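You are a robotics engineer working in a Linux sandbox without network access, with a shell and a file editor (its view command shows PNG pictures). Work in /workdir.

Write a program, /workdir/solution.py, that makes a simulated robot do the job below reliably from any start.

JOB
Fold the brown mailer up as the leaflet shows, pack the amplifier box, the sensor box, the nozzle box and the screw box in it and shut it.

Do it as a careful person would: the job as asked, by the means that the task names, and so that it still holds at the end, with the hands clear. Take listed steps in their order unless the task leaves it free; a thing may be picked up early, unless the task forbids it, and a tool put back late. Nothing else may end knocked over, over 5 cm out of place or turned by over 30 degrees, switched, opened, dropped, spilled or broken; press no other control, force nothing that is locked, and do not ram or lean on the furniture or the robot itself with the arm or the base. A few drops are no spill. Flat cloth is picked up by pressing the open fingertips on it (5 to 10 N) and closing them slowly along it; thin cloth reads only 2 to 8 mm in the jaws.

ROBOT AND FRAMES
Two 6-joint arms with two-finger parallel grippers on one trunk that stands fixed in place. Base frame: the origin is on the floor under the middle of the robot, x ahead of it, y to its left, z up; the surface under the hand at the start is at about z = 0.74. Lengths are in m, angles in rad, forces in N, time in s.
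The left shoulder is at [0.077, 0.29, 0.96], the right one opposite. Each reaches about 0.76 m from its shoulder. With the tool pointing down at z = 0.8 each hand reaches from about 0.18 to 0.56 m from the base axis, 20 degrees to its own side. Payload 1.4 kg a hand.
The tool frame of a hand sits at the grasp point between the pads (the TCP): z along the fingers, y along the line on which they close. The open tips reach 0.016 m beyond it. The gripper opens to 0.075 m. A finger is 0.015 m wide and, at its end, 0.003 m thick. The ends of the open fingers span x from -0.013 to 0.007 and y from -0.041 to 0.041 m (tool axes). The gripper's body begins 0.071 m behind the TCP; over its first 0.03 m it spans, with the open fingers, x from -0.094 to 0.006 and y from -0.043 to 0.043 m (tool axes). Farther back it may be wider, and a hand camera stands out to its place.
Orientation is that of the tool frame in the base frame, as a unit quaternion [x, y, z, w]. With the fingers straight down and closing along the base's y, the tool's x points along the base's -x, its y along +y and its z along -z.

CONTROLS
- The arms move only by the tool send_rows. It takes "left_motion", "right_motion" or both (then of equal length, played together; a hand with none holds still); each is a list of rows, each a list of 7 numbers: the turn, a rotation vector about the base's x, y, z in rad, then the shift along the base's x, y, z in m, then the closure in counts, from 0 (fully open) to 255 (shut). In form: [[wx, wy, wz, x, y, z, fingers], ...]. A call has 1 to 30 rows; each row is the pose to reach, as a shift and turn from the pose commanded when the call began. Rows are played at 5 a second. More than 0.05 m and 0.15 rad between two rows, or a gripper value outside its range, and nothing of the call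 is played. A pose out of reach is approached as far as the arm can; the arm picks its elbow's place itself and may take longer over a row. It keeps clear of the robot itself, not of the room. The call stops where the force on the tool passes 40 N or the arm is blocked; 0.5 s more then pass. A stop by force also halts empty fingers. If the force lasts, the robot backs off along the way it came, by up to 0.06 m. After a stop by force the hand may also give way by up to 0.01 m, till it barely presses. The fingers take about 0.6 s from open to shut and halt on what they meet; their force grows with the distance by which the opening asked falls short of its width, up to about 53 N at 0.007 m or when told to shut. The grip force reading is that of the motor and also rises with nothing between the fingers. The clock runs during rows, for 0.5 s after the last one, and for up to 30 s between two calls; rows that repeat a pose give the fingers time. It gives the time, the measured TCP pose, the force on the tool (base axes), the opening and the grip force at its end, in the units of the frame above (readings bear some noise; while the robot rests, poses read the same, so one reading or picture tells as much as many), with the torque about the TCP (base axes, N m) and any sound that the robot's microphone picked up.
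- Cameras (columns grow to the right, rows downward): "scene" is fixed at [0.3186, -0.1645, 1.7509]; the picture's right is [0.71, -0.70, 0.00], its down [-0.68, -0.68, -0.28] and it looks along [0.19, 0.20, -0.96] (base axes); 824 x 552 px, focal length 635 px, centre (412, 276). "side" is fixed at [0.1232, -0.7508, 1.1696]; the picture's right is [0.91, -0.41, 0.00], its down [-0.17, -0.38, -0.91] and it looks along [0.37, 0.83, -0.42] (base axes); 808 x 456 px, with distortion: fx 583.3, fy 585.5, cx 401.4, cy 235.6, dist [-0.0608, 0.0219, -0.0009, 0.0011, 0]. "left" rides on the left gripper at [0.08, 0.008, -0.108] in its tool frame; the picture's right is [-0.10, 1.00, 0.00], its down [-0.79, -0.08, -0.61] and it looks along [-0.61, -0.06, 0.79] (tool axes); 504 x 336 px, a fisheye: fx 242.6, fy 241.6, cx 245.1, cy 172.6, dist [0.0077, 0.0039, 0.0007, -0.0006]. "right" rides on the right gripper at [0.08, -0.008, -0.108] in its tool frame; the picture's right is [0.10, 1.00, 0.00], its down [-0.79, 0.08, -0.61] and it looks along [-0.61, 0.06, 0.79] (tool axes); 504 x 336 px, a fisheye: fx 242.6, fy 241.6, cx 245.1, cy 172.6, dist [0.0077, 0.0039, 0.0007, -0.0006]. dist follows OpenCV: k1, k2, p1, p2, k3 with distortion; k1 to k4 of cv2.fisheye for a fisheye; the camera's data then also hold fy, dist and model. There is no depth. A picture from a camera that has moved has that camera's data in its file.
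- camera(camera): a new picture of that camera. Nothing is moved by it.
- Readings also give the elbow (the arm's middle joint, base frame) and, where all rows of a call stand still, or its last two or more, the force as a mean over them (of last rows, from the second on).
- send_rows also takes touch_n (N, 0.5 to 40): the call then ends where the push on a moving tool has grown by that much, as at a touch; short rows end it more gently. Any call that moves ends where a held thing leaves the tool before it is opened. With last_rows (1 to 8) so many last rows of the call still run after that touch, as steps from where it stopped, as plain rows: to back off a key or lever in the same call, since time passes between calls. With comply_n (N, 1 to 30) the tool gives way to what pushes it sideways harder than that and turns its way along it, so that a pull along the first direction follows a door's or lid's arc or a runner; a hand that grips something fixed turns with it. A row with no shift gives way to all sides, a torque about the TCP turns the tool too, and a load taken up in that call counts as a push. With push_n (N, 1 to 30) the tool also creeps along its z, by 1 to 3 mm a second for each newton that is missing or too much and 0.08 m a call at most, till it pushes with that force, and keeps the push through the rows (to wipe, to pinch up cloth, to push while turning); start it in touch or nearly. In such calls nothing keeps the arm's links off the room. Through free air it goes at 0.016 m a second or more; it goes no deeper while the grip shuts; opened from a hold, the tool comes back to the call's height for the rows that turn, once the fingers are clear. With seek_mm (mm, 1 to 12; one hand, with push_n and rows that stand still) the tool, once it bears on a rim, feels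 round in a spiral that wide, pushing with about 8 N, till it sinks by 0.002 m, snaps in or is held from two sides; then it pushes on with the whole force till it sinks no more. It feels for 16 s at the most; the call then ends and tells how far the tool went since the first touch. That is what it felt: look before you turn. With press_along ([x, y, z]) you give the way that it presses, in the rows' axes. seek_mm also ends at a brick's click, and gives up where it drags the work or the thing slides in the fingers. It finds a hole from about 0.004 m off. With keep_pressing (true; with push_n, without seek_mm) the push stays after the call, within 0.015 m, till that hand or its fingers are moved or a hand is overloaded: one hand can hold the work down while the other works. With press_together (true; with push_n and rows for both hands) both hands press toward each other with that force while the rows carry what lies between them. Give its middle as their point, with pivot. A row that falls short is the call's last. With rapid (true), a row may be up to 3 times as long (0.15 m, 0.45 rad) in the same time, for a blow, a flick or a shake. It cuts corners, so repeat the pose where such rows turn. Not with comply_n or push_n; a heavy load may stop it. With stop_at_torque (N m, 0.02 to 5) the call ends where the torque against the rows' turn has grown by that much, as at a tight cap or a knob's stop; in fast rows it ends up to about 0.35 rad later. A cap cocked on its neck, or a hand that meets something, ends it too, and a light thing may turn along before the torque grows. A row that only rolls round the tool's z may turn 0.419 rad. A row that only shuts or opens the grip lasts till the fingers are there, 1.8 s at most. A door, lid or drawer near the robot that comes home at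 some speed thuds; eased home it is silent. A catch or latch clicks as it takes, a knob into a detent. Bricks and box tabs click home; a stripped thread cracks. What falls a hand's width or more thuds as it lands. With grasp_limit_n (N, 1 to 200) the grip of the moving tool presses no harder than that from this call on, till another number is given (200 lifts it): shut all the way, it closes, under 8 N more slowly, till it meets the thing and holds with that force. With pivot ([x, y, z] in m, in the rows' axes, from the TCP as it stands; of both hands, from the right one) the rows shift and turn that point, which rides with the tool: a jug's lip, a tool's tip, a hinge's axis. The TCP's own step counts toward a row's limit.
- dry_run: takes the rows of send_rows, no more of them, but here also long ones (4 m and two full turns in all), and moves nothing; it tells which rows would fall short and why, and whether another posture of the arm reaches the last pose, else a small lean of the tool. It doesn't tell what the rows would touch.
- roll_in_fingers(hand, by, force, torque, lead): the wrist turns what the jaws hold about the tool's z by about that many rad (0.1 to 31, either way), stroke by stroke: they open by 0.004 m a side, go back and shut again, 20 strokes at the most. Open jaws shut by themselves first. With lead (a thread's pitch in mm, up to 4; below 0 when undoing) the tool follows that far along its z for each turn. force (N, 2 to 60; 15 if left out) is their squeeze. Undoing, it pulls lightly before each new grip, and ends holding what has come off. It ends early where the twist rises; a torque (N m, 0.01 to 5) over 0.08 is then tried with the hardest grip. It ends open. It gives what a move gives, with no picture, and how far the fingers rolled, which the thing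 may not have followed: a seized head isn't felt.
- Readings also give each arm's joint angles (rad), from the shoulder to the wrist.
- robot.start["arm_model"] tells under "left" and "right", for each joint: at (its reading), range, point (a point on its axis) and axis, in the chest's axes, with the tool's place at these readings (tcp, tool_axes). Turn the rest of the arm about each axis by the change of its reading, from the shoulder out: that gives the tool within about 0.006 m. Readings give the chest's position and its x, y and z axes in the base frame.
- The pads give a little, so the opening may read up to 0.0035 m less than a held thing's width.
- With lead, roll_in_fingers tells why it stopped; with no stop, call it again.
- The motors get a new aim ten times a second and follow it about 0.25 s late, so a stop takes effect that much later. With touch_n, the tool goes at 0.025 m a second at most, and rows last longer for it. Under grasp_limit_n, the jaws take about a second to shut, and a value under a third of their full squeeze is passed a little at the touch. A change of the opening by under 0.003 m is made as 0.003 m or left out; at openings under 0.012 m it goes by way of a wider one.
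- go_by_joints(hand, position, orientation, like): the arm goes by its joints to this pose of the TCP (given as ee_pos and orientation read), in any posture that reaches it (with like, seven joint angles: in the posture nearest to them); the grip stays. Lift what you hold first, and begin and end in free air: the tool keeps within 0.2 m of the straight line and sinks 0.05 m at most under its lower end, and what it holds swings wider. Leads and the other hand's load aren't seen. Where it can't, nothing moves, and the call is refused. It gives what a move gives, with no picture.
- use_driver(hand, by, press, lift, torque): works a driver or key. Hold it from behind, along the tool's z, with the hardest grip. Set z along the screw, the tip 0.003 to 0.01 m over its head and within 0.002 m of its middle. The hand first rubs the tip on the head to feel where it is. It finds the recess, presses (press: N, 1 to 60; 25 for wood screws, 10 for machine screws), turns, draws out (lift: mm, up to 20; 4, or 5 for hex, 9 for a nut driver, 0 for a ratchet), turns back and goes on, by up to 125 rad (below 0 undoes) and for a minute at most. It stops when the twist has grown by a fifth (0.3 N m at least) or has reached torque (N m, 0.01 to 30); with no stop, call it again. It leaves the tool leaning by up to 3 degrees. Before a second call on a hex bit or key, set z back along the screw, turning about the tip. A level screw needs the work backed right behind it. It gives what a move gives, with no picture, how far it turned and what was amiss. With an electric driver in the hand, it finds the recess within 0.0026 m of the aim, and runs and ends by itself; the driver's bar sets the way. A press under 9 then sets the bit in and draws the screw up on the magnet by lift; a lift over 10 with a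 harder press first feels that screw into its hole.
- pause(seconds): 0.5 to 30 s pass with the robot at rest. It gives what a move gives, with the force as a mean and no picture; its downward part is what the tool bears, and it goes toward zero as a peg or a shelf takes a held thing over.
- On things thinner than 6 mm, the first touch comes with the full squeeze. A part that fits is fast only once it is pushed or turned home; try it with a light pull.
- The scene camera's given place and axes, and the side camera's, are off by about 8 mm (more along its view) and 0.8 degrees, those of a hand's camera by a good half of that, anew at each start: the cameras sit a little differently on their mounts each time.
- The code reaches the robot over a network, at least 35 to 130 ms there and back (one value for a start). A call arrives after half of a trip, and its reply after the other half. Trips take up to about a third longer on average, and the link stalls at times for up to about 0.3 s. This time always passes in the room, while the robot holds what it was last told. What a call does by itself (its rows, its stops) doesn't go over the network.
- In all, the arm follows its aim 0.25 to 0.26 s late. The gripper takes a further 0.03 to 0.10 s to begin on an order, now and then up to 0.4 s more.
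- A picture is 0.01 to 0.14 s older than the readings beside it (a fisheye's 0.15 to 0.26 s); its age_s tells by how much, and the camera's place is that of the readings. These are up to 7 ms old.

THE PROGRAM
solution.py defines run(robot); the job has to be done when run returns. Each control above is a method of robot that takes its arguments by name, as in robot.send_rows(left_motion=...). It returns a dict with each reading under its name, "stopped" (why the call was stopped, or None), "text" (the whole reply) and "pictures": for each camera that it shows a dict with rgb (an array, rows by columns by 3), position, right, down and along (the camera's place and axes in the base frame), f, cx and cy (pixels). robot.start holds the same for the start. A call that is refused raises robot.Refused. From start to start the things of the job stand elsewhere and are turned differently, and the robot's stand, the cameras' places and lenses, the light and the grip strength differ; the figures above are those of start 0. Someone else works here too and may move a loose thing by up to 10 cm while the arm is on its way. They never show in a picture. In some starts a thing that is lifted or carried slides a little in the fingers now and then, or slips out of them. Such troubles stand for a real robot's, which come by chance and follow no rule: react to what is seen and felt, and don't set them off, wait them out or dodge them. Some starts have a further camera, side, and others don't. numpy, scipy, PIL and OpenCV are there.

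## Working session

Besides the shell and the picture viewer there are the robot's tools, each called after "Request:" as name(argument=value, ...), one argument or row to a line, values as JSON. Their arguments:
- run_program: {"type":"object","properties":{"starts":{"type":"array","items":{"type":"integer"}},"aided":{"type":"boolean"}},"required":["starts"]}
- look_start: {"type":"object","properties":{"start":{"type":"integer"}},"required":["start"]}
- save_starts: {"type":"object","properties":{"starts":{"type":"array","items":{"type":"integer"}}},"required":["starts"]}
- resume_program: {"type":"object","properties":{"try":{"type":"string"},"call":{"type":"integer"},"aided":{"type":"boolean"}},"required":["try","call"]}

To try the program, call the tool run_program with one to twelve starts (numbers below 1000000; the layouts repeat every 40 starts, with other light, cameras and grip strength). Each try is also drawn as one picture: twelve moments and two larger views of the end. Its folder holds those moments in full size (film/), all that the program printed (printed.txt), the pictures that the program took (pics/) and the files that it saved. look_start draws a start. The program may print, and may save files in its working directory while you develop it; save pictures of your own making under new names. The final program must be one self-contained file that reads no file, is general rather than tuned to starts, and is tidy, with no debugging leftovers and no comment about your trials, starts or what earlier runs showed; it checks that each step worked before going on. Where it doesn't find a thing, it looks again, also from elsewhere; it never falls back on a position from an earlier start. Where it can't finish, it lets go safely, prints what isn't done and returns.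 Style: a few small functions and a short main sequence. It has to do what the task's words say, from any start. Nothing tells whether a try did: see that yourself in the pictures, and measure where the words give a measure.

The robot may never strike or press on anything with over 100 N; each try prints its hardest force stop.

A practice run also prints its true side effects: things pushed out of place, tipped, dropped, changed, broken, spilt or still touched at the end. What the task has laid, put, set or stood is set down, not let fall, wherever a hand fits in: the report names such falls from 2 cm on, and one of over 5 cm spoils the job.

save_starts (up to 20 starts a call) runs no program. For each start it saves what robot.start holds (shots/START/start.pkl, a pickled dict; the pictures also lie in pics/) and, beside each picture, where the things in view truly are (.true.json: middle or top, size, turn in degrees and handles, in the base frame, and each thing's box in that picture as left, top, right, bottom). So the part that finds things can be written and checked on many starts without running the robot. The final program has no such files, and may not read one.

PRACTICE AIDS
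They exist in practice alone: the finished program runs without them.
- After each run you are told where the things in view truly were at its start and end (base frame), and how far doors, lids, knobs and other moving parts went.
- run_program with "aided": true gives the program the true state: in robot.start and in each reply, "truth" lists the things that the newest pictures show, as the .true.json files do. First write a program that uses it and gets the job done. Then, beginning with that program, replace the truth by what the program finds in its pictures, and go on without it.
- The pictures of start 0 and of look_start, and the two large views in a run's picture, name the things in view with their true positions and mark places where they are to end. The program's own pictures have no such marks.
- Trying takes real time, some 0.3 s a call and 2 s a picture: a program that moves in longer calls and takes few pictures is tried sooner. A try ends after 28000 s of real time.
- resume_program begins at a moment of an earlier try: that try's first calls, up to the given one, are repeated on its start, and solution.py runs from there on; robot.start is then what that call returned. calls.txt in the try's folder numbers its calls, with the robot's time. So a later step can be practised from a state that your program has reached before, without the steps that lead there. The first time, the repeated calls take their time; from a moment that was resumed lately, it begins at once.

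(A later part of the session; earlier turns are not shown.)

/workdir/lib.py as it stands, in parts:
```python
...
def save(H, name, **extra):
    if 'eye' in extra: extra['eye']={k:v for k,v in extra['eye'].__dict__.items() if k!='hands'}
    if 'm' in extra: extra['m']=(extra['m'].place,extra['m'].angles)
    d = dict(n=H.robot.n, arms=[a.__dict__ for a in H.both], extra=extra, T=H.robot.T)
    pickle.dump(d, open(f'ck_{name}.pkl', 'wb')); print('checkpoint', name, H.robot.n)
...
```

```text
truly, at the end (base frame, m): brown mailer middle [0.396, -0.003, 0.741], turned -87.0 degrees; amplifier box middle [0.398, 0.05, 0.752], turned 1.0 degrees; brown mailer inside top [0.4, -0.002, 0.743], turned -87.0 degrees; sensor box middle [0.422, -0.005, 0.752], turned 91.0 degrees; nozzle box middle [0.398, -0.057, 0.752], turned 6.0 degrees; screw box middle [0.377, -0.009, 0.752], turned -89.0 degrees; spare lead coupler middle [0.238, 0.848, 0.807], turned 0.0 degrees; spare lead coupler middle [0.178, 0.866, 0.807], turned 0.0 degrees; spare lead plug middle [0.053, 0.866, 0.816], turned 0.0 degrees; blue t-shirt middle [0.478, -0.602, 0.73], its own corners (two of the hem, then the upper outer ends) [[0.555, -0.418, 0.722], [0.627, -0.493, 0.722], [0.454, -0.602, 0.733], [0.508, -0.618, 0.729]], the middle of its top edge [0.684, -0.715, 0.732], 29% lying open
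truly, parts that move: brown mailer right front ear turns from 90 (shut) to 0 (open) degrees: -0 at the start, -77.7 to 153.6 on the way, 89.5 at the end; brown mailer front wall turns from 90 (shut) to 0 (open) degrees: 0 at the start, 0 to 162.5 on the way, 89.2 at the end; brown mailer left front ear turns from 90 (shut) to 0 (open) degrees: -0 at the start, -77.7 to 154.8 on the way, 89.5 at the end; brown mailer left outer wall turns from 90 (shut) to 0 (open) degrees: -0 at the start, -0 to 89.9 on the way, 89.5 at the end; brown mailer left wall top turns from 90 (shut) to 0 (open) degrees: 0 at the start, -0.1 to 98.3 on the way, 93 at the end; brown mailer right outer wall turns from 90 (shut) to 0 (open) degrees: -0 at the start, -0 to 90.2 on the way, 89.5 at the end; brown mailer left inner wall turns from 90 (shut) to 0 (open) degrees: 0 at the start, 0 to 107.6 on the way, 86.3 at the end; brown mailer right wall top turns from 90 (shut) to 0 (open) degrees: 0 at the start, 0 to 96 on the way, 92.6 at the end
The mailer is folded, packed and shut.

start 165: the program ran to its end; ended at 1205 s after 406 calls; force stops 0; side effects: none; picture: runs/123_start165/film.png
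truly, at the start (base frame, m): brown mailer middle [0.441, 0.105, 0.741], turned -81.0 degrees; amplifier box middle [0.408, 0.383, 0.749], turned -136.0 degrees; brown mailer inside top [0.445, 0.106, 0.743], turned -81.0 degrees; sensor box middle [0.601, 0.347, 0.749], turned 151.0 degrees; nozzle box middle [0.371, -0.279, 0.749], turned 158.0 degrees; screw box middle [0.52, -0.232, 0.749], turned -37.0 degrees; brown mailer right front ear middle [0.378, -0.019, 0.741], turned to -0.0 degrees (shut 90.0, open 0.0); brown mailer right wall top middle [0.465, -0.048, 0.741], turned to 0.0 degrees (shut 90.0, open 0.0); brown mailer right inner wall middle [0.469, -0.079, 0.741], turned to 0.0 degrees (shut 90.0, open 0.0); brown mailer right outer wall middle [0.46, -0.016, 0.741], turned to -0.0 degrees (shut 90.0, open 0.0); brown mailer front wall middle [0.359, 0.093, 0.741], turned to 0.0 degrees (shut 90.0, open 0.0); spare lead coupler middle [0.288, 0.848, 0.807], turned 0.0 degrees; brown mailer right back ear middle [0.539, 0.006, 0.741], turned to 0.0 degrees (shut 90.0, open 0.0); spare lead coupler middle [0.228, 0.866, 0.807], turned 0.0 degrees; brown mailer back wall middle [0.523, 0.118, 0.741], turned to -0.0 degrees (shut 90.0, open 0.0); brown mailer left front ear middle [0.343, 0.205, 0.741], turned to -0.0 degrees (shut 90.0, open 0.0)
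truly, at the end (base frame, m): brown mailer middle [0.413, -0.013, 0.741], turned -85.0 degrees; amplifier box middle [0.411, 0.043, 0.752], turned -174.0 degrees; brown mailer inside top [0.417, -0.012, 0.743], turned -85.0 degrees; sensor box middle [0.438, -0.007, 0.752], turned 91.0 degrees; nozzle box middle [0.419, -0.066, 0.752], turned -173.0 degrees; screw box middle [0.396, -0.018, 0.752], turned -85.0 degrees; spare lead plug middle [0.063, 0.848, 0.816], turned 0.0 degrees; spare lead plug middle [0.103, 0.866, 0.816], turned 0.0 degrees; spare lead coupler middle [0.288, 0.848, 0.807], turned 0.0 degrees; spare lead coupler middle [0.228, 0.866, 0.807], turned 0.0 degrees
truly, parts that move: brown mailer right front ear turns from 90 (shut) to 0 (open) degrees: -0 at the start, -77.7 to 154.6 on the way, 89.5 at the end; brown mailer right wall top turns from 90 (shut) to 0 (open) degrees: 0 at the start, 0 to 97.9 on the way, 92.7 at the end; brown mailer right inner wall turns from 90 (shut) to 0 (open) degrees: 0 at the start, 0 to 108.6 on the way, 86.4 at the end; brown mailer right outer wall turns from 90 (shut) to 0 (open) degrees: -0 at the start, -0 to 90.2 on the way, 89.5 at the end; brown mailer front wall turns from 90 (shut) to 0 (open) degrees: 0 at the start, 0 to 162.5 on the way, 89.3 at the end; brown mailer right back ear turns from 90 (shut) to 0 (open) degrees: 0 at the start, -78.8 to 143.4 on the way, 89.5 at the end; brown mailer back wall turns from 90 (shut) to 0 (open) degrees: -0 at the start, -0 to 162.8 on the way, 91.1 at the end; brown mailer left front ear turns from 90 (shut) to 0 (open) degrees: -0 at the start, -77.7 to 156.3 on the way, 89.5 at the end
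The mailer is folded, packed and shut.

start 167: the program ran to its end; ended at 1180 s after 404 calls; force stops 0; side effects: none; picture: runs/123_start167/film.png
truly, at the start (base frame, m): brown mailer middle [0.446, -0.116, 0.741], turned 36.0 degrees; amplifier box middle [0.421, 0.236, 0.749], turned -22.0 degrees; brown mailer inside top [0.443, -0.113, 0.743], turned 36.0 degrees; sensor box middle [0.529, 0.197, 0.749], turned 61.0 degrees; nozzle box middle [0.491, -0.365, 0.749], turned 10.0 degrees; screw box middle [0.447, -0.46, 0.749], turned 72.0 degrees; brown mailer tuck flap middle [0.303, 0.08, 0.741], turned to -0.0 degrees (shut 90.0, open 0.0); brown mailer lid middle [0.349, 0.017, 0.741], turned to -0.0 degrees (shut 90.0, open 0.0); brown mailer left lid wing middle [0.265, -0.043, 0.741], turned to 0.0 degrees (shut 90.0, open 0.0); brown mailer back wall middle [0.397, -0.049, 0.741], turned to -0.0 degrees (shut 90.0, open 0.0); brown mailer left back ear middle [0.306, -0.117, 0.741], turned to 0.0 degrees (shut 90.0, open 0.0); brown mailer right lid wing middle [0.432, 0.078, 0.741], turned to 0.0 degrees (shut 90.0, open 0.0); brown mailer right back ear middle [0.49, 0.016, 0.741], turned to 0.0 degrees (shut 90.0, open 0.0); brown mailer left outer wall middle [0.346, -0.188, 0.741], turned to -0.0 degrees (shut 90.0, open 0.0); brown mailer left wall top middle [0.32, -0.207, 0.741], turned to -0.0 degrees (shut 90.0, open 0.0); brown mailer left inner wall middle [0.294, -0.226, 0.741], turned to -0.0 degrees (shut 90.0, open 0.0)
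truly, at the end (base frame, m): brown mailer middle [0.414, -0.014, 0.741], turned -88.0 degrees; amplifier box middle [0.419, 0.036, 0.752], turned 1.0 degrees; brown mailer inside top [0.418, -0.014, 0.743], turned -88.0 degrees; sensor box middle [0.443, -0.012, 0.752], turned 85.0 degrees; nozzle box middle [0.42, -0.069, 0.752], turned 5.0 degrees; screw box middle [0.4, -0.021, 0.752], turned 91.0 degrees
truly, parts that move: brown mailer tuck flap turns from 90 (shut) to 0 (open) degrees: -0 at the start, -15.3 to 140.4 on the way, 88.2 at the end; brown mailer lid turns from 90 (shut) to 0 (open) degrees: -0 at the start, -50 to 91.5 on the way, 91.3 at the end; brown mailer left lid wing turns from 90 (shut) to 0 (open) degrees: 0 at the start, 0 to 172 on the way, 94 at the end; brown mailer back wall turns from 90 (shut) to 0 (open) degrees: -0 at the start, -0 to 162.7 on the way, 91.1 at the end; brown mailer left back ear turns from 90 (shut) to 0 (open) degrees: 0 at the start, -78.8 to 148.9 on the way, 89.5 at the end; brown mailer right lid wing turns from 90 (shut) to 0 (open) degrees: 0 at the start, 0 to 172 on the way, 95.2 at the end; brown mailer right back ear turns from 90 (shut) to 0 (open) degrees: 0 at the start, -78.8 to 140.1 on the way, 89.5 at the end; brown mailer left outer wall turns from 90 (shut) to 0 (open) degrees: -0 at the start, -0 to 90.1 on the way, 89.5 at the end
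A step did not go through: the box has been moved.
The mailer is folded, packed and shut.

start 168: the program ran to its end; ended at 1487 s after 524 calls; force stops 0; side effects: none; picture: runs/123_start168/film.png
truly, at the start (base frame, m): brown mailer middle [0.401, 0.007, 0.741], turned -88.0 degrees; amplifier box middle [0.462, 0.265, 0.749], turned 133.0 degrees; brown mailer inside top [0.405, 0.007, 0.743], turned -88.0 degrees; sensor box middle [0.324, 0.325, 0.749], turned 123.0 degrees; nozzle box middle [0.532, -0.334, 0.749], turned -128.0 degrees; screw box middle [0.513, -0.239, 0.749], turned -66.0 degrees; brown mailer right front ear middle [0.322, -0.109, 0.741], turned to -0.0 degrees (shut 90.0, open 0.0); brown mailer left front ear middle [0.315, 0.118, 0.741], turned to -0.0 degrees (shut 90.0, open 0.0); brown mailer right outer wall middle [0.404, -0.115, 0.741], turned to -0.0 degrees (shut 90.0, open 0.0); brown mailer right wall top middle [0.405, -0.148, 0.741], turned to 0.0 degrees (shut 90.0, open 0.0); brown mailer right inner wall middle [0.406, -0.179, 0.741], turned to 0.0 degrees (shut 90.0, open 0.0); brown mailer left outer wall middle [0.397, 0.13, 0.741], turned to -0.0 degrees (shut 90.0, open 0.0); brown mailer left wall top middle [0.396, 0.162, 0.741], turned to 0.0 degrees (shut 90.0, open 0.0); brown mailer front wall middle [0.318, 0.005, 0.741], turned to 0.0 degrees (shut 90.0, open 0.0); brown mailer left inner wall middle [0.395, 0.194, 0.741], turned to 0.0 degrees (shut 90.0, open 0.0); brown mailer right back ear middle [0.486, -0.104, 0.741], turned to 0.0 degrees (shut 90.0, open 0.0)
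truly, at the end (base frame, m): brown mailer middle [0.481, -0.027, 0.741], turned -105.0 degrees; amplifier box middle [0.503, 0.024, 0.752], turned 164.0 degrees; brown mailer inside top [0.485, -0.028, 0.743], turned -105.0 degrees; sensor box middle [0.511, -0.038, 0.752], turned -105.0 degrees; nozzle box middle [0.466, -0.082, 0.752], turned 162.0 degrees; screw box middle [0.459, -0.024, 0.752], turned -107.0 degrees; blue t-shirt middle [0.478, -0.602, 0.73], its own corners (two of the hem, then the upper outer ends) [[0.555, -0.418, 0.722], [0.627, -0.493, 0.722], [0.454, -0.602, 0.733], [0.508, -0.618, 0.729]], the middle of its top edge [0.684, -0.715, 0.732], 29% lying open
truly, parts that move: brown mailer right front ear turns from 90 (shut) to 0 (open) degrees: -0 at the start, -77.5 to 151.2 on the way, 89.5 at the end; brown mailer left front ear turns from 90 (shut) to 0 (open) degrees: -0 at the start, -77.5 to 155.8 on the way, 89.5 at the end; brown mailer right outer wall turns from 90 (shut) to 0 (open) degrees: -0 at the start, -0 to 90.4 on the way, 89.5 at the end; brown mailer right wall top turns from 90 (shut) to 0 (open) degrees: 0 at the start, 0 to 94.9 on the way, 91.9 at the end; brown mailer right inner wall turns from 90 (shut) to 0 (open) degrees: 0 at the start, -0.1 to 113.4 on the way, 87.4 at the end; brown mailer left outer wall turns from 90 (shut) to 0 (open) degrees: -0 at the start, -0 to 90.2 on the way, 89.5 at the end; brown mailer left wall top turns from 90 (shut) to 0 (open) degrees: 0 at the start, -0.1 to 98.3 on the way, 91.8 at the end; brown mailer front wall turns from 90 (shut) to 0 (open) degrees: 0 at the start, 0 to 162.4 on the way, 89.4 at the end
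A step did not go through: the wing was not between the fingers.
A step did not go through: the wing was not between the fingers.
A step did not go through: the wing was not between the fingers.
A step did not go through: lid and flap are not between the fingers.
A step did not go through: the card is not between the fingers.
A step did not go through: the card is not between the fingers.
A step did not go through: the card is not between the fingers.
Gave up: it does not stay folded. Not done: shutting the lid.

start 170: the program ran to its end; ended at 1205 s after 419 calls; force stops 0; side effects: none; picture: runs/123_start170/film.png
truly, at the start (base frame, m): brown mailer middle [0.361, -0.035, 0.741], turned -114.0 degrees; amplifier box middle [0.331, 0.206, 0.749], turned -61.0 degrees; brown mailer inside top [0.365, -0.037, 0.743], turned -114.0 degrees; sensor box middle [0.438, 0.25, 0.749], turned 129.0 degrees; nozzle box middle [0.336, -0.388, 0.749], turned 138.0 degrees; screw box middle [0.666, -0.314, 0.749], turned -19.0 degrees; brown mailer front wall middle [0.286, -0.001, 0.741], turned to 0.0 degrees (shut 90.0, open 0.0); brown mailer right back ear middle [0.389, -0.172, 0.741], turned to 0.0 degrees (shut 90.0, open 0.0); brown mailer left front ear middle [0.333, 0.102, 0.741], turned to -0.0 degrees (shut 90.0, open 0.0); brown mailer right lid wing middle [0.469, -0.197, 0.741], turned to 0.0 degrees (shut 90.0, open 0.0); brown mailer right inner wall middle [0.285, -0.205, 0.741], turned to 0.0 degrees (shut 90.0, open 0.0); brown mailer right wall top middle [0.298, -0.176, 0.741], turned to 0.0 degrees (shut 90.0, open 0.0); brown mailer right outer wall middle [0.311, -0.147, 0.741], turned to -0.0 degrees (shut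 90.0, open 0.0); brown mailer left outer wall middle [0.411, 0.076, 0.741], turned to -0.0 degrees (shut 90.0, open 0.0); brown mailer right front ear middle [0.24, -0.105, 0.741], turned to -0.0 degrees (shut 90.0, open 0.0); brown mailer left wall top middle [0.425, 0.106, 0.741], turned to 0.0 degrees (shut 90.0, open 0.0)
truly, at the end (base frame, m): brown mailer middle [0.392, -0.003, 0.741], turned -88.0 degrees; amplifier box middle [0.395, 0.052, 0.752], turned -1.0 degrees; brown mailer inside top [0.396, -0.003, 0.743], turned -88.0 degrees; sensor box middle [0.421, 0.003, 0.752], turned 86.0 degrees; nozzle box middle [0.397, -0.056, 0.752], turned -176.0 degrees; screw box middle [0.371, -0.007, 0.752], turned 92.0 degrees; blue t-shirt middle [0.478, -0.652, 0.73], its own corners (two of the hem, then the upper outer ends) [[0.555, -0.468, 0.722], [0.627, -0.543, 0.722], [0.454, -0.652, 0.733], [0.508, -0.668, 0.729]], the middle of its top edge [0.684, -0.765, 0.732], 29% lying open
truly, parts that move: brown mailer front wall turns from 90 (shut) to 0 (open) degrees: 0 at the start, -0.1 to 162.5 on the way, 89.2 at the end; brown mailer right back ear turns from 90 (shut) to 0 (open) degrees: 0 at the start, -78.8 to 147.8 on the way, 89.5 at the end; brown mailer left front ear turns from 90 (shut) to 0 (open) degrees: -0 at the start, -77.7 to 153.3 on the way, 89.5 at the end; brown mailer right lid wing turns from 90 (shut) to 0 (open) degrees: 0 at the start, 0 to 172 on the way, 93.3 at the end; brown mailer right inner wall turns from 90 (shut) to 0 (open) degrees: 0 at the start, 0 to 111.6 on the way, 86.5 at the end; brown mailer right wall top turns from 90 (shut) to 0 (open) degrees: 0 at the start, 0 to 94.9 on the way, 92.7 at the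 end; brown mailer right outer wall turns from 90 (shut) to 0 (open) degrees: -0 at the start, -0 to 90.3 on the way, 89.5 at the end; brown mailer left outer wall turns from 90 (shut) to 0 (open) degrees: -0 at the start, -0 to 90 on the way, 89.5 at the end
The mailer is folded, packed and shut.

start 172: the program ran to its end; ended at 1232 s after 448 calls; force stops 2, the hardest at 40 N; side effects: none; picture: runs/123_start172/film.png
truly, at the start (base frame, m): brown mailer middle [0.47, -0.081, 0.741], turned -91.0 degrees; amplifier box middle [0.67, 0.249, 0.749], turned 129.0 degrees; brown mailer inside top [0.474, -0.081, 0.743], turned -91.0 degrees; sensor box middle [0.545, 0.181, 0.749], turned 45.0 degrees; nozzle box middle [0.638, -0.267, 0.749], turned -49.0 degrees; screw box middle [0.495, -0.417, 0.749], turned -109.0 degrees; brown mailer right front ear middle [0.386, -0.193, 0.741], turned to -0.0 degrees (shut 90.0, open 0.0); brown mailer front wall middle [0.387, -0.079, 0.741], turned to 0.0 degrees (shut 90.0, open 0.0); brown mailer right outer wall middle [0.467, -0.203, 0.741], turned to -0.0 degrees (shut 90.0, open 0.0); brown mailer right wall top middle [0.466, -0.236, 0.741], turned to 0.0 degrees (shut 90.0, open 0.0); brown mailer right inner wall middle [0.466, -0.268, 0.741], turned to 0.0 degrees (shut 90.0, open 0.0); spare lead coupler middle [0.288, 0.698, 0.807], turned 0.0 degrees; brown mailer right back ear middle [0.549, -0.196, 0.741], turned to 0.0 degrees (shut 90.0, open 0.0); spare lead coupler middle [0.228, 0.716, 0.807], turned 0.0 degrees; brown mailer left front ear middle [0.39, 0.034, 0.741], turned to -0.0 degrees (shut 90.0, open 0.0); brown mailer back wall middle [0.553, -0.083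, 0.741], turned to -0.0 degrees (shut 90.0, open 0.0)
truly, at the end (base frame, m): brown mailer middle [0.417, -0.01, 0.741], turned -88.0 degrees; amplifier box middle [0.42, 0.043, 0.752], turned 178.0 degrees; brown mailer inside top [0.421, -0.01, 0.743], turned -88.0 degrees; sensor box middle [0.443, -0.006, 0.752], turned 89.0 degrees; nozzle box middle [0.422, -0.063, 0.752], turned 6.0 degrees; screw box middle [0.401, -0.017, 0.752], turned -88.0 degrees; spare lead coupler middle [0.228, 0.716, 0.807], turned 0.0 degrees; spare lead coupler middle [0.288, 0.698, 0.807], turned 0.0 degrees
truly, parts that move: brown mailer right front ear turns from 90 (shut) to 0 (open) degrees: -0 at the start, -77.8 to 153.5 on the way, 89.5 at the end; brown mailer front wall turns from 90 (shut) to 0 (open) degrees: 0 at the start, 0 to 162.5 on the way, 89.3 at the end; brown mailer right outer wall turns from 90 (shut) to 0 (open) degrees: -0 at the start, -0 to 90.3 on the way, 89.5 at the end; brown mailer right wall top turns from 90 (shut) to 0 (open) degrees: 0 at the start, 0 to 94.9 on the way, 92.6 at the end; brown mailer right inner wall turns from 90 (shut) to 0 (open) degrees: 0 at the start, -0.1 to 111.2 on the way, 86.6 at the end; brown mailer right back ear turns from 90 (shut) to 0 (open) degrees: 0 at the start, -78.7 to 147.4 on the way, 89.5 at the end; brown mailer left front ear turns from 90 (shut) to 0 (open) degrees: -0 at the start, -77.8 to 153.7 on the way, 89.5 at the end; brown mailer back wall turns from 90 (shut) to 0 (open) degrees: -0 at the start, -0 to 162.5 on the way, 91.1 at the end
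A step did not go through: stopped in row 26 (right hand): the force on the tool passed its limit at 40 N (the readings are from after the stop); the commanded pose is now the measured one.
The mailer is folded, packed and shut.

start 174: the program ran to its end; ended at 1265 s after 433 calls; force stops 1, the hardest at 40 N; side effects: none; picture: runs/123_start174/film.png
truly, at the start (base frame, m): brown mailer middle [0.387, 0.132, 0.741], turned -103.0 degrees; amplifier box middle [0.319, 0.388, 0.749], turned 3.0 degrees; brown mailer inside top [0.391, 0.131, 0.743], turned -103.0 degrees; sensor box middle [0.567, 0.323, 0.749], turned -44.0 degrees; nozzle box middle [0.463, -0.136, 0.749], turned -134.0 degrees; screw box middle [0.512, -0.271, 0.749], turned 173.0 degrees; brown mailer left front ear middle [0.334, 0.262, 0.741], turned to -0.0 degrees (shut 90.0, open 0.0); brown mailer left outer wall middle [0.415, 0.251, 0.741], turned to -0.0 degrees (shut 90.0, open 0.0); brown mailer left wall top middle [0.422, 0.283, 0.741], turned to 0.0 degrees (shut 90.0, open 0.0); brown mailer left inner wall middle [0.43, 0.314, 0.741], turned to 0.0 degrees (shut 90.0, open 0.0); brown mailer front wall middle [0.306, 0.151, 0.741], turned to 0.0 degrees (shut 90.0, open 0.0); brown mailer left back ear middle [0.492, 0.224, 0.741], turned to 0.0 degrees (shut 90.0, open 0.0); brown mailer back wall middle [0.468, 0.113, 0.741], turned to -0.0 degrees (shut 90.0, open 0.0); blue t-shirt middle [0.478, -0.552, 0.73], its own corners (two of the hem, then the upper outer ends) [[0.555, -0.368, 0.722], [0.627, -0.443, 0.722], [0.454, -0.552, 0.733], [0.508, -0.568, 0.729]], the middle of its top edge [0.684, -0.665, 0.732], 29% lying open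; brown mailer right front ear middle [0.281, 0.04, 0.741], turned to -0.0 degrees (shut 90.0, open 0.0); brown mailer left lid wing middle [0.571, 0.195, 0.741], turned to 0.0 degrees (shut 90.0, open 0.0)
truly, at the end (base frame, m): brown mailer middle [0.4, -0.006, 0.741], turned -87.0 degrees; amplifier box middle [0.405, 0.05, 0.752], turned -1.0 degrees; brown mailer inside top [0.404, -0.005, 0.743], turned -87.0 degrees; sensor box middle [0.427, -0.007, 0.752], turned -86.0 degrees; nozzle box middle [0.403, -0.058, 0.752], turned -175.0 degrees; screw box middle [0.382, -0.01, 0.752], turned -87.0 degrees; blue t-shirt middle [0.478, -0.552, 0.73], its own corners (two of the hem, then the upper outer ends) [[0.555, -0.368, 0.722], [0.627, -0.443, 0.722], [0.454, -0.552, 0.733], [0.508, -0.568, 0.729]], the middle of its top edge [0.684, -0.665, 0.732], 29% lying open
truly, parts that move: brown mailer left front ear turns from 90 (shut) to 0 (open) degrees: -0 at the start, -77 to 153.5 on the way, 89.5 at the end; brown mailer left outer wall turns from 90 (shut) to 0 (open) degrees: -0 at the start, -0 to 90.4 on the way, 89.5 at the end; brown mailer left wall top turns from 90 (shut) to 0 (open) degrees: 0 at the start, 0 to 97.9 on the way, 92.7 at the end; brown mailer left inner wall turns from 90 (shut) to 0 (open) degrees: 0 at the start, 0 to 109.8 on the way, 86.6 at the end; brown mailer front wall turns from 90 (shut) to 0 (open) degrees: 0 at the start, 0 to 162.3 on the way, 89.4 at the end; brown mailer left back ear turns from 90 (shut) to 0 (open) degrees: 0 at the start, -78 to 144.1 on the way, 89.5 at the end; brown mailer back wall turns from 90 (shut) to 0 (open) degrees: -0 at the start, -0 to 162.3 on the way, 91.1 at the end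; brown mailer right front ear turns from 90 (shut) to 0 (open) degrees: -0 at the start, -77 to 154.4 on the way, 89.5 at the end
The mailer is folded, packed and shut.

start 175: the program ran to its end; ended at 1275 s after 446 calls; force stops 0; side effects: none; picture: runs/123_start175/film.png
truly, at the start (base frame, m): brown mailer middle [0.362, 0.051, 0.741], turned -84.0 degrees; amplifier box middle [0.389, 0.35, 0.749], turned -131.0 degrees; brown mailer inside top [0.366, 0.052, 0.743], turned -84.0 degrees; sensor box middle [0.473, 0.254, 0.749], turned -64.0 degrees; nozzle box middle [0.29, -0.28, 0.749], turned 79.0 degrees; screw box middle [0.477, -0.282, 0.749], turned 57.0 degrees; brown mailer right inner wall middle [0.383, -0.134, 0.741], turned to 0.0 degrees (shut 90.0, open 0.0); brown mailer right wall top middle [0.379, -0.103, 0.741], turned to 0.0 degrees (shut 90.0, open 0.0); brown mailer right outer wall middle [0.376, -0.071, 0.741], turned to -0.0 degrees (shut 90.0, open 0.0); brown mailer right front ear middle [0.294, -0.071, 0.741], turned to -0.0 degrees (shut 90.0, open 0.0); brown mailer right back ear middle [0.456, -0.053, 0.741], turned to 0.0 degrees (shut 90.0, open 0.0); brown mailer left front ear middle [0.269, 0.155, 0.741], turned to -0.0 degrees (shut 90.0, open 0.0); brown mailer left outer wall middle [0.349, 0.173, 0.741], turned to -0.0 degrees (shut 90.0, open 0.0); brown mailer left wall top middle [0.345, 0.205, 0.741], turned to 0.0 degrees (shut 90.0, open 0.0); brown mailer left inner wall middle [0.342, 0.237, 0.741], turned to 0.0 degrees (shut 90.0, open 0.0); brown mailer front wall middle [0.28, 0.042, 0.741], turned to 0.0 degrees (shut 90.0, open 0.0)
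truly, at the end (base frame, m): brown mailer middle [0.394, -0.013, 0.741], turned -85.0 degrees; amplifier box middle [0.395, 0.042, 0.752], turned -177.0 degrees; brown mailer inside top [0.398, -0.013, 0.743], turned -85.0 degrees; sensor box middle [0.421, -0.006, 0.752], turned -90.0 degrees; nozzle box middle [0.401, -0.065, 0.752], turned 8.0 degrees; screw box middle [0.375, -0.019, 0.752], turned 95.0 degrees; spare lead coupler middle [0.188, 0.798, 0.807], turned 0.0 degrees; spare lead coupler middle [0.128, 0.816, 0.807], turned 0.0 degrees; blue t-shirt middle [0.428, -0.652, 0.73], its own corners (two of the hem, then the upper outer ends) [[0.505, -0.468, 0.722], [0.577, -0.543, 0.722], [0.404, -0.652, 0.733], [0.458, -0.668, 0.729]], the middle of its top edge [0.634, -0.765, 0.732], 29% lying open
truly, parts that move: brown mailer right inner wall turns from 90 (shut) to 0 (open) degrees: 0 at the start, 0 to 110.7 on the way, 86.7 at the end; brown mailer right wall top turns from 90 (shut) to 0 (open) degrees: 0 at the start, -0.1 to 97.7 on the way, 92.5 at the end; brown mailer right outer wall turns from 90 (shut) to 0 (open) degrees: -0 at the start, -0 to 90.3 on the way, 89.5 at the end; brown mailer right front ear turns from 90 (shut) to 0 (open) degrees: -0 at the start, -77.9 to 156.8 on the way, 89.5 at the end; brown mailer right back ear turns from 90 (shut) to 0 (open) degrees: 0 at the start, -78.3 to 143.7 on the way, 89.5 at the end; brown mailer left front ear turns from 90 (shut) to 0 (open) degrees: -0 at the start, -77.9 to 155.4 on the way, 89.5 at the end; brown mailer left outer wall turns from 90 (shut) to 0 (open) degrees: -0 at the start, -0 to 90 on the way, 89.5 at the end; brown mailer left wall top turns from 90 (shut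) to 0 (open) degrees: 0 at the start, 0 to 98.2 on the way, 92.4 at the end
The mailer is folded, packed and shut.

start 176: the program ran to its end; ended at 1307 s after 436 calls; force stops 0; side effects: none; picture: runs/123_start176/film.png
truly, at the start (base frame, m): brown mailer middle [0.358, -0.025, 0.741], turned -108.0 degrees; amplifier box middle [0.331, 0.231, 0.749], turned 2.0 degrees; brown mailer inside top [0.361, -0.027, 0.743], turned -108.0 degrees; sensor box middle [0.474, 0.241, 0.749], turned 159.0 degrees; nozzle box middle [0.435, -0.295, 0.749], turned -19.0 degrees; screw box middle [0.554, -0.277, 0.749], turned -141.0 degrees; brown mailer left front ear middle [0.315, 0.108, 0.741], turned to -0.0 degrees (shut 90.0, open 0.0); brown mailer left outer wall middle [0.395, 0.091, 0.741], turned to -0.0 degrees (shut 90.0, open 0.0); brown mailer left wall top middle [0.405, 0.122, 0.741], turned to 0.0 degrees (shut 90.0, open 0.0); brown mailer left inner wall middle [0.415, 0.152, 0.741], turned to 0.0 degrees (shut 90.0, open 0.0); brown mailer front wall middle [0.279, 0.0, 0.741], turned to 0.0 degrees (shut 90.0, open 0.0); brown mailer left back ear middle [0.47, 0.058, 0.741], turned to 0.0 degrees (shut 90.0, open 0.0); brown mailer right front ear middle [0.245, -0.108, 0.741], turned to -0.0 degrees (shut 90.0, open 0.0); brown mailer right outer wall middle [0.32, -0.142, 0.741], turned to -0.0 degrees (shut 90.0, open 0.0); brown mailer right wall top middle [0.31, -0.173, 0.741], turned to 0.0 degrees (shut 90.0, open 0.0); brown mailer right inner wall middle [0.3, -0.203, 0.741], turned to 0.0 degrees (shut 90.0, open 0.0)
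truly, at the end (base frame, m): brown mailer middle [0.386, -0.012, 0.741], turned -87.0 degrees; amplifier box middle [0.39, 0.044, 0.752], turned 0.0 degrees; brown mailer inside top [0.39, -0.011, 0.743], turned -87.0 degrees; sensor box middle [0.415, -0.008, 0.752], turned 87.0 degrees; nozzle box middle [0.391, -0.066, 0.752], turned 5.0 degrees; screw box middle [0.366, -0.017, 0.752], turned -88.0 degrees; spare lead coupler middle [0.188, 0.798, 0.807], turned 0.0 degrees; spare lead coupler middle [0.128, 0.816, 0.807], turned 0.0 degrees; blue t-shirt middle [0.428, -0.652, 0.73], its own corners (two of the hem, then the upper outer ends) [[0.505, -0.468, 0.722], [0.577, -0.543, 0.722], [0.404, -0.652, 0.733], [0.458, -0.668, 0.729]], the middle of its top edge [0.634, -0.765, 0.732], 29% lying open
truly, parts that move: brown mailer left front ear turns from 90 (shut) to 0 (open) degrees: -0 at the start, -74.5 to 148.7 on the way, 89.5 at the end; brown mailer left outer wall turns from 90 (shut) to 0 (open) degrees: -0 at the start, -0 to 89.9 on the way, 89.5 at the end; brown mailer left wall top turns from 90 (shut) to 0 (open) degrees: 0 at the start, -0.2 to 98.2 on the way, 92.7 at the end; brown mailer left inner wall turns from 90 (shut) to 0 (open) degrees: 0 at the start, 0 to 109 on the way, 86.6 at the end; brown mailer front wall turns from 90 (shut) to 0 (open) degrees: 0 at the start, 0 to 161.5 on the way, 89.2 at the end; brown mailer left back ear turns from 90 (shut) to 0 (open) degrees: 0 at the start, -78.1 to 147.3 on the way, 89.5 at the end; brown mailer right front ear turns from 90 (shut) to 0 (open) degrees: -0 at the start, -74.5 to 153.2 on the way, 89.5 at the end; brown mailer right outer wall turns from 90 (shut) to 0 (open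) degrees: -0 at the start, -0 to 90.3 on the way, 89.5 at the end
The mailer is folded, packed and shut.
```

```bash
cd /workdir; for s in 162 168; do echo == $s; ls runs/123_start$s/pics/*.png | tail -22 | xargs -n1 basename | tr '\n' ' '; echo; done; cat mont.py; awk '{printf "%s:%s:%s ", $1,$2,substr($4,1,4)}' runs/123_start162/calls.txt | tr ' ' '\n' | sed -n 385,501p | tr '\n' ' '
python3 mont.py 4 380 150,50,400,300 $(ls runs/123_start162/pics/*.png | tail -16); cp v/m.png v/a.png; python3 mont.py 4 380 150,50,400,300 $(ls runs/123_start168/pics/*.png | tail -16); cp v/m.png v/b.png
```

```text
== 162
375_scene.png 378_right.png 389_scene.png 390_scene.png 391_scene.png 394_right.png 405_scene.png 406_scene.png 417_scene.png 428_scene.png 462_scene.png 465_left.png 498_scene.png 501_left.png 508_scene.png 511_left.png 518_scene.png 521_left.png 528_scene.png 531_left.png 538_scene.png 541_left.png 
== 168
389_scene.png 390_scene.png 393_right.png 404_scene.png 405_scene.png 406_scene.png 409_right.png 420_scene.png 421_scene.png 434_scene.png 445_scene.png 458_scene.png 471_scene.png 482_scene.png 519_scene.png 522_left.png 532_scene.png 535_left.png 545_scene.png 548_left.png 561_scene.png 564_left.png 
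import sys,glob
from PIL import Image, ImageDraw
def mont(files,out,cols=3,w=560,crop=None):
    ims=[Image.open(f).convert('RGB') for f in files]
    if crop: ims=[m.crop(crop) for m in ims]
    h=max(int(m.height*w/m.width) for m in ims)
    W=Image.new('RGB',(cols*w,-(-len(ims)//cols)*h))
    for i,(m,f) in enumerate(zip(ims,files)):
        m=m.resize((w,int(m.height*w/m.width)),Image.LANCZOS); ImageDraw.Draw(m).text((4,4),f.split('/')[-1],fill=(255,255,0))
        W.paste(m,((i%cols)*w,(i//cols)*h))
    W.save(out)
if __name__=='__main__':
    cols=int(sys.argv[1]); w=int(sys.argv[2]); a=sys.argv[3:]; crop=None
    if ',' in a[0]: crop=tuple(map(int,a[0].split(','))); a=a[1:]
    mont(a,'/workdir/v/m.png',cols,w,crop)
385:1082.5:send 386:1085.6:send 387:1089.9:send 388:1090.0:came 389:1098.1:send 390:1101.5:send 391:1105.1:send 392:1111.2:send 393:1114.9:send 394:1118.7:send 395:1119.9:send 396:1123.1:send 397:1124.5:send 398:1125.3:send 399:1126.1:send 400:1127.0:send 401:1127.7:send 402:1128.5:send 403:1129.8:send 404:1130.8:send 405:1131.5:send 406:1132.3:send 407:1133.1:send 408:1134.1:send 409:1134.9:send 410:1135.9:send 411:1137.4:send 412:1138.2:send 413:1139.3:send 414:1142.3:send 415:1143.8:send 416:1146.6:send 417:1157.2:paus 418:1158.8:send 419:1160.6:send 420:1164.3:send 421:1164.4:came 422:1172.8:send 423:1173.8:paus 424:1173.9:came 425:1177.4:send 426:1186.6:send 427:1190.0:send 428:1194.5:send 429:1202.5:send 430:1205.8:send 431:1209.4:send 432:1210.5:send 433:1213.6:send 434:1215.0:send 435:1215.8:send 436:1216.6:send 437:1217.9:send 438:1218.7:send 439:1219.5:send 440:1220.2:send 441:1221.9:send 442:1222.6:send 443:1224.1:send 444:1225.7:send 445:1226.5:send 446:1227.2:send 447:1228.8:send 448:1231.8:send 449:1233.2:send 450:1234.0:send 451:1237.4:send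 452:1248.0:paus 453:1249.6:send 454:1251.4:send 455:1255.3:send 456:1255.3:came 457:1267.0:send 458:1268.1:paus 459:1268.1:came 460:1271.6:send 461:1278.5:send 462:1282.0:send 463:1292.6:paus 464:1294.2:send 465:1298.2:send 466:1298.3:came 467:1310.6:send 468:1311.7:paus 469:1311.8:came 470:1315.4:send 471:1321.3:send 472:1324.7:send 473:1335.3:paus 474:1336.9:send 475:1341.1:send 476:1341.2:came 477:1349.1:send 478:1350.1:paus 479:1350.2:came 480:1353.6:send 481:1361.1:send 482:1364.6:send 483:1375.2:paus 484:1376.8:send 485:1380.8:send 486:1380.9:came 487:1391.8:send 488:1392.9:paus 489:1393.0:came 490:1396.5:send 491:1405.9:send 492:1409.4:send 493:1419.9:paus 494:1421.5:send 495:1425.7:send 496:1425.8:came 497:1435.4:send 498:1436.4:paus 499:1436.5:came 500:1440.0:send 501:1447.3:send 
```

View /workdir/runs/123_start162/film.png

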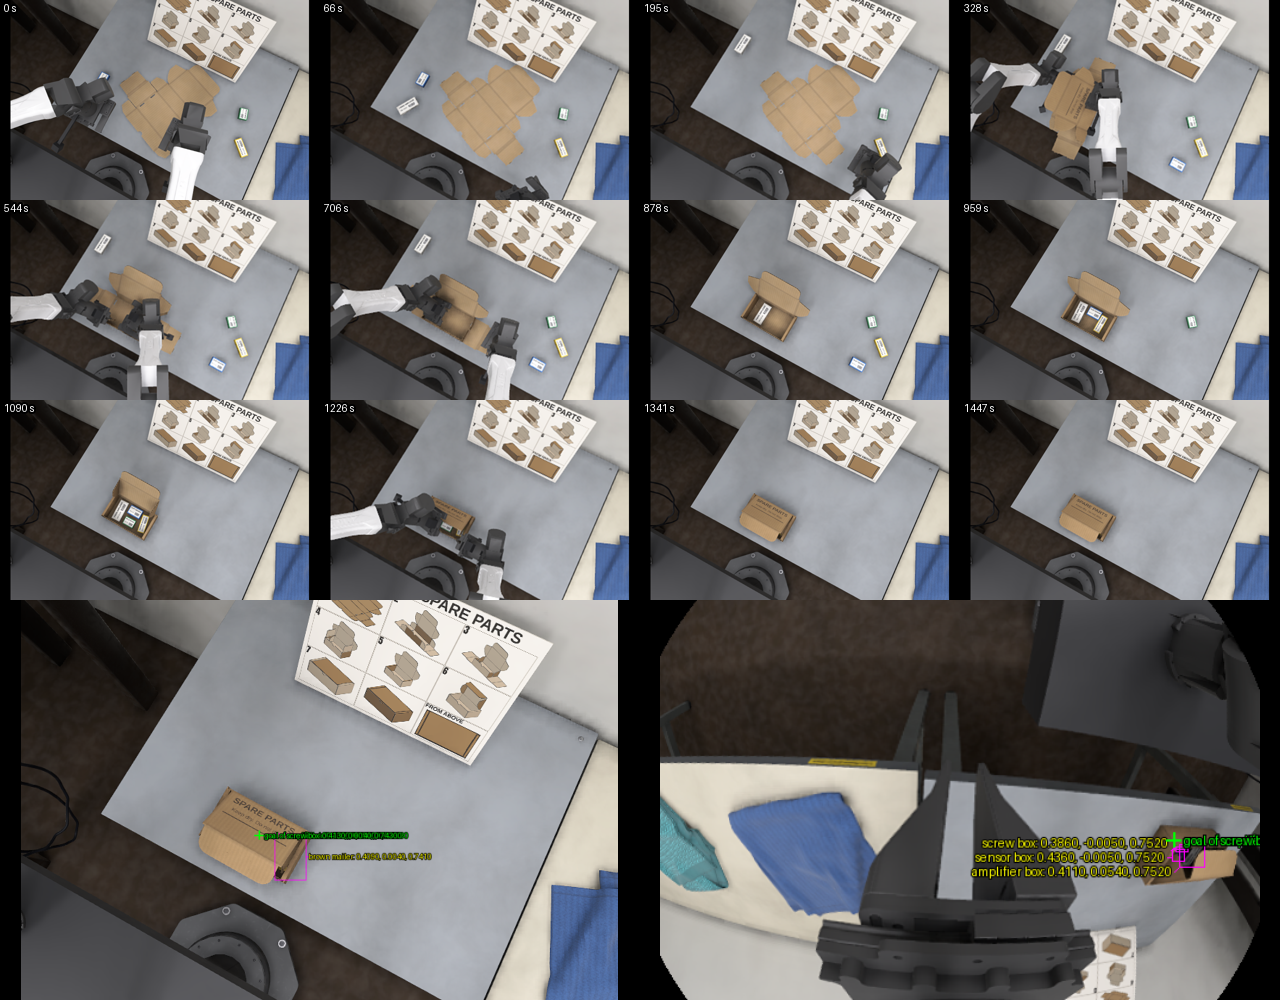

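View /workdir/runs/123_start168/film.png

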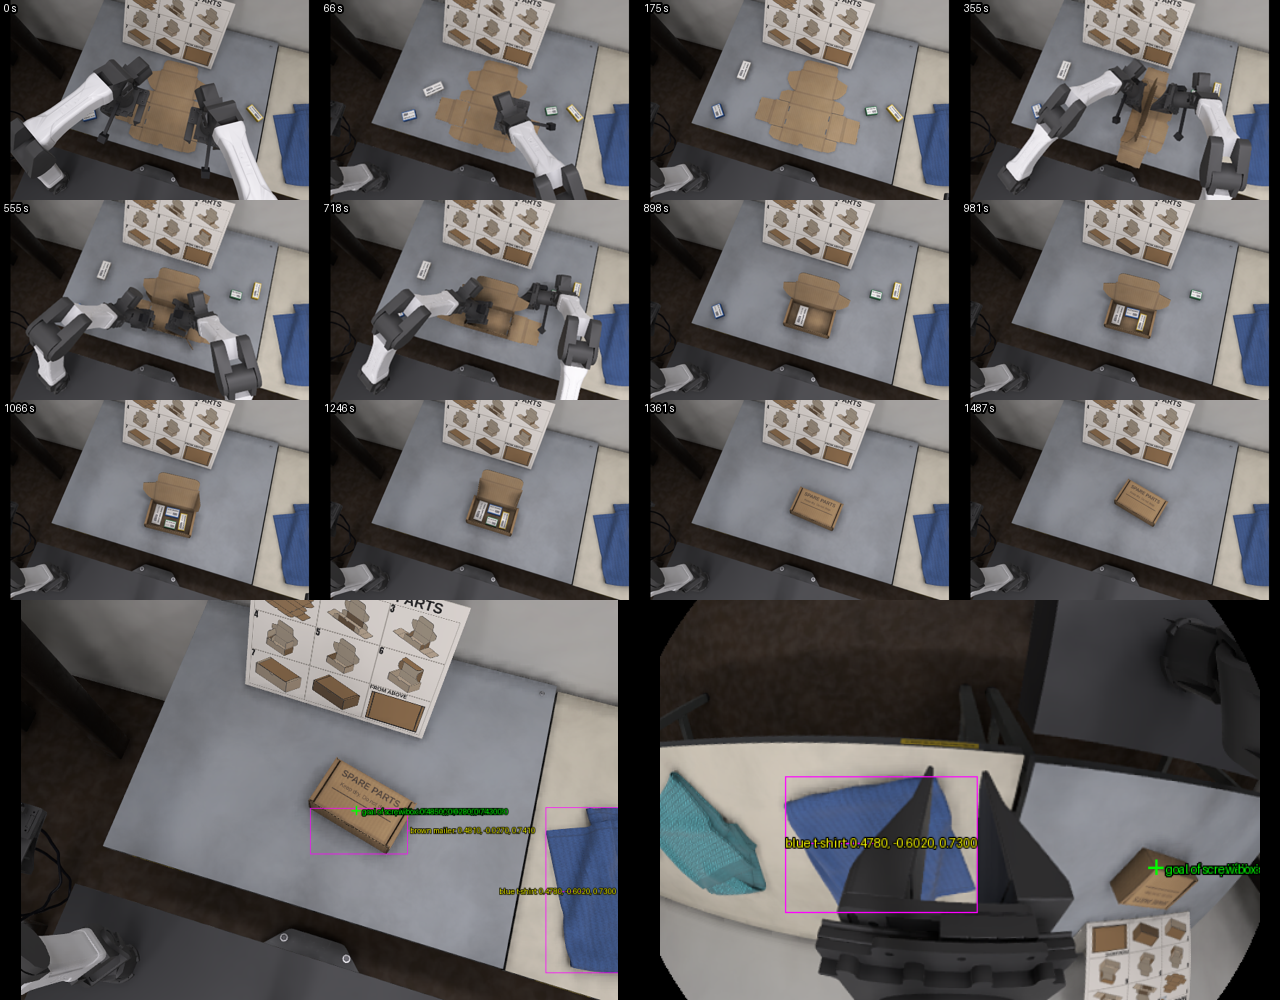

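```bash
cd /workdir && python3 - <<'E'
from PIL import Image, ImageDraw
W=Image.new('RGB',(4*380,4*300))
def put(i,f,box):
    m=Image.open('runs/123_start'+f).convert('RGB').crop(box).resize((380,300),Image.LANCZOS); ImageDraw.Draw(m).text((4,4),f,fill=(255,255,0)); W.paste(m,((i%4)*380,(i//4)*300))
s=(215,190,425,400); s=(200,205,440,395); l=(130,20,370,210)
for i,(f,b) in enumerate([('406_scene',s),('417_scene',s),('428_scene',s),('462_scene',s),('465_left',l),('498_scene',s),('501_left',l),('541_left',l)]): put(i,'162/pics/'+f+'.png',b)
s=(325,180,565,370)
for i,(f,b) in enumerate([('434_scene',s),('445_scene',s),('458_scene',s),('471_scene',s),('482_scene',s),('519_scene',s),('522_left',l),('564_left',l)]): put(8+i,'168/pics/'+f+'.png',b)
W.save('v/m.png')
E
```

```text
(no output)
```

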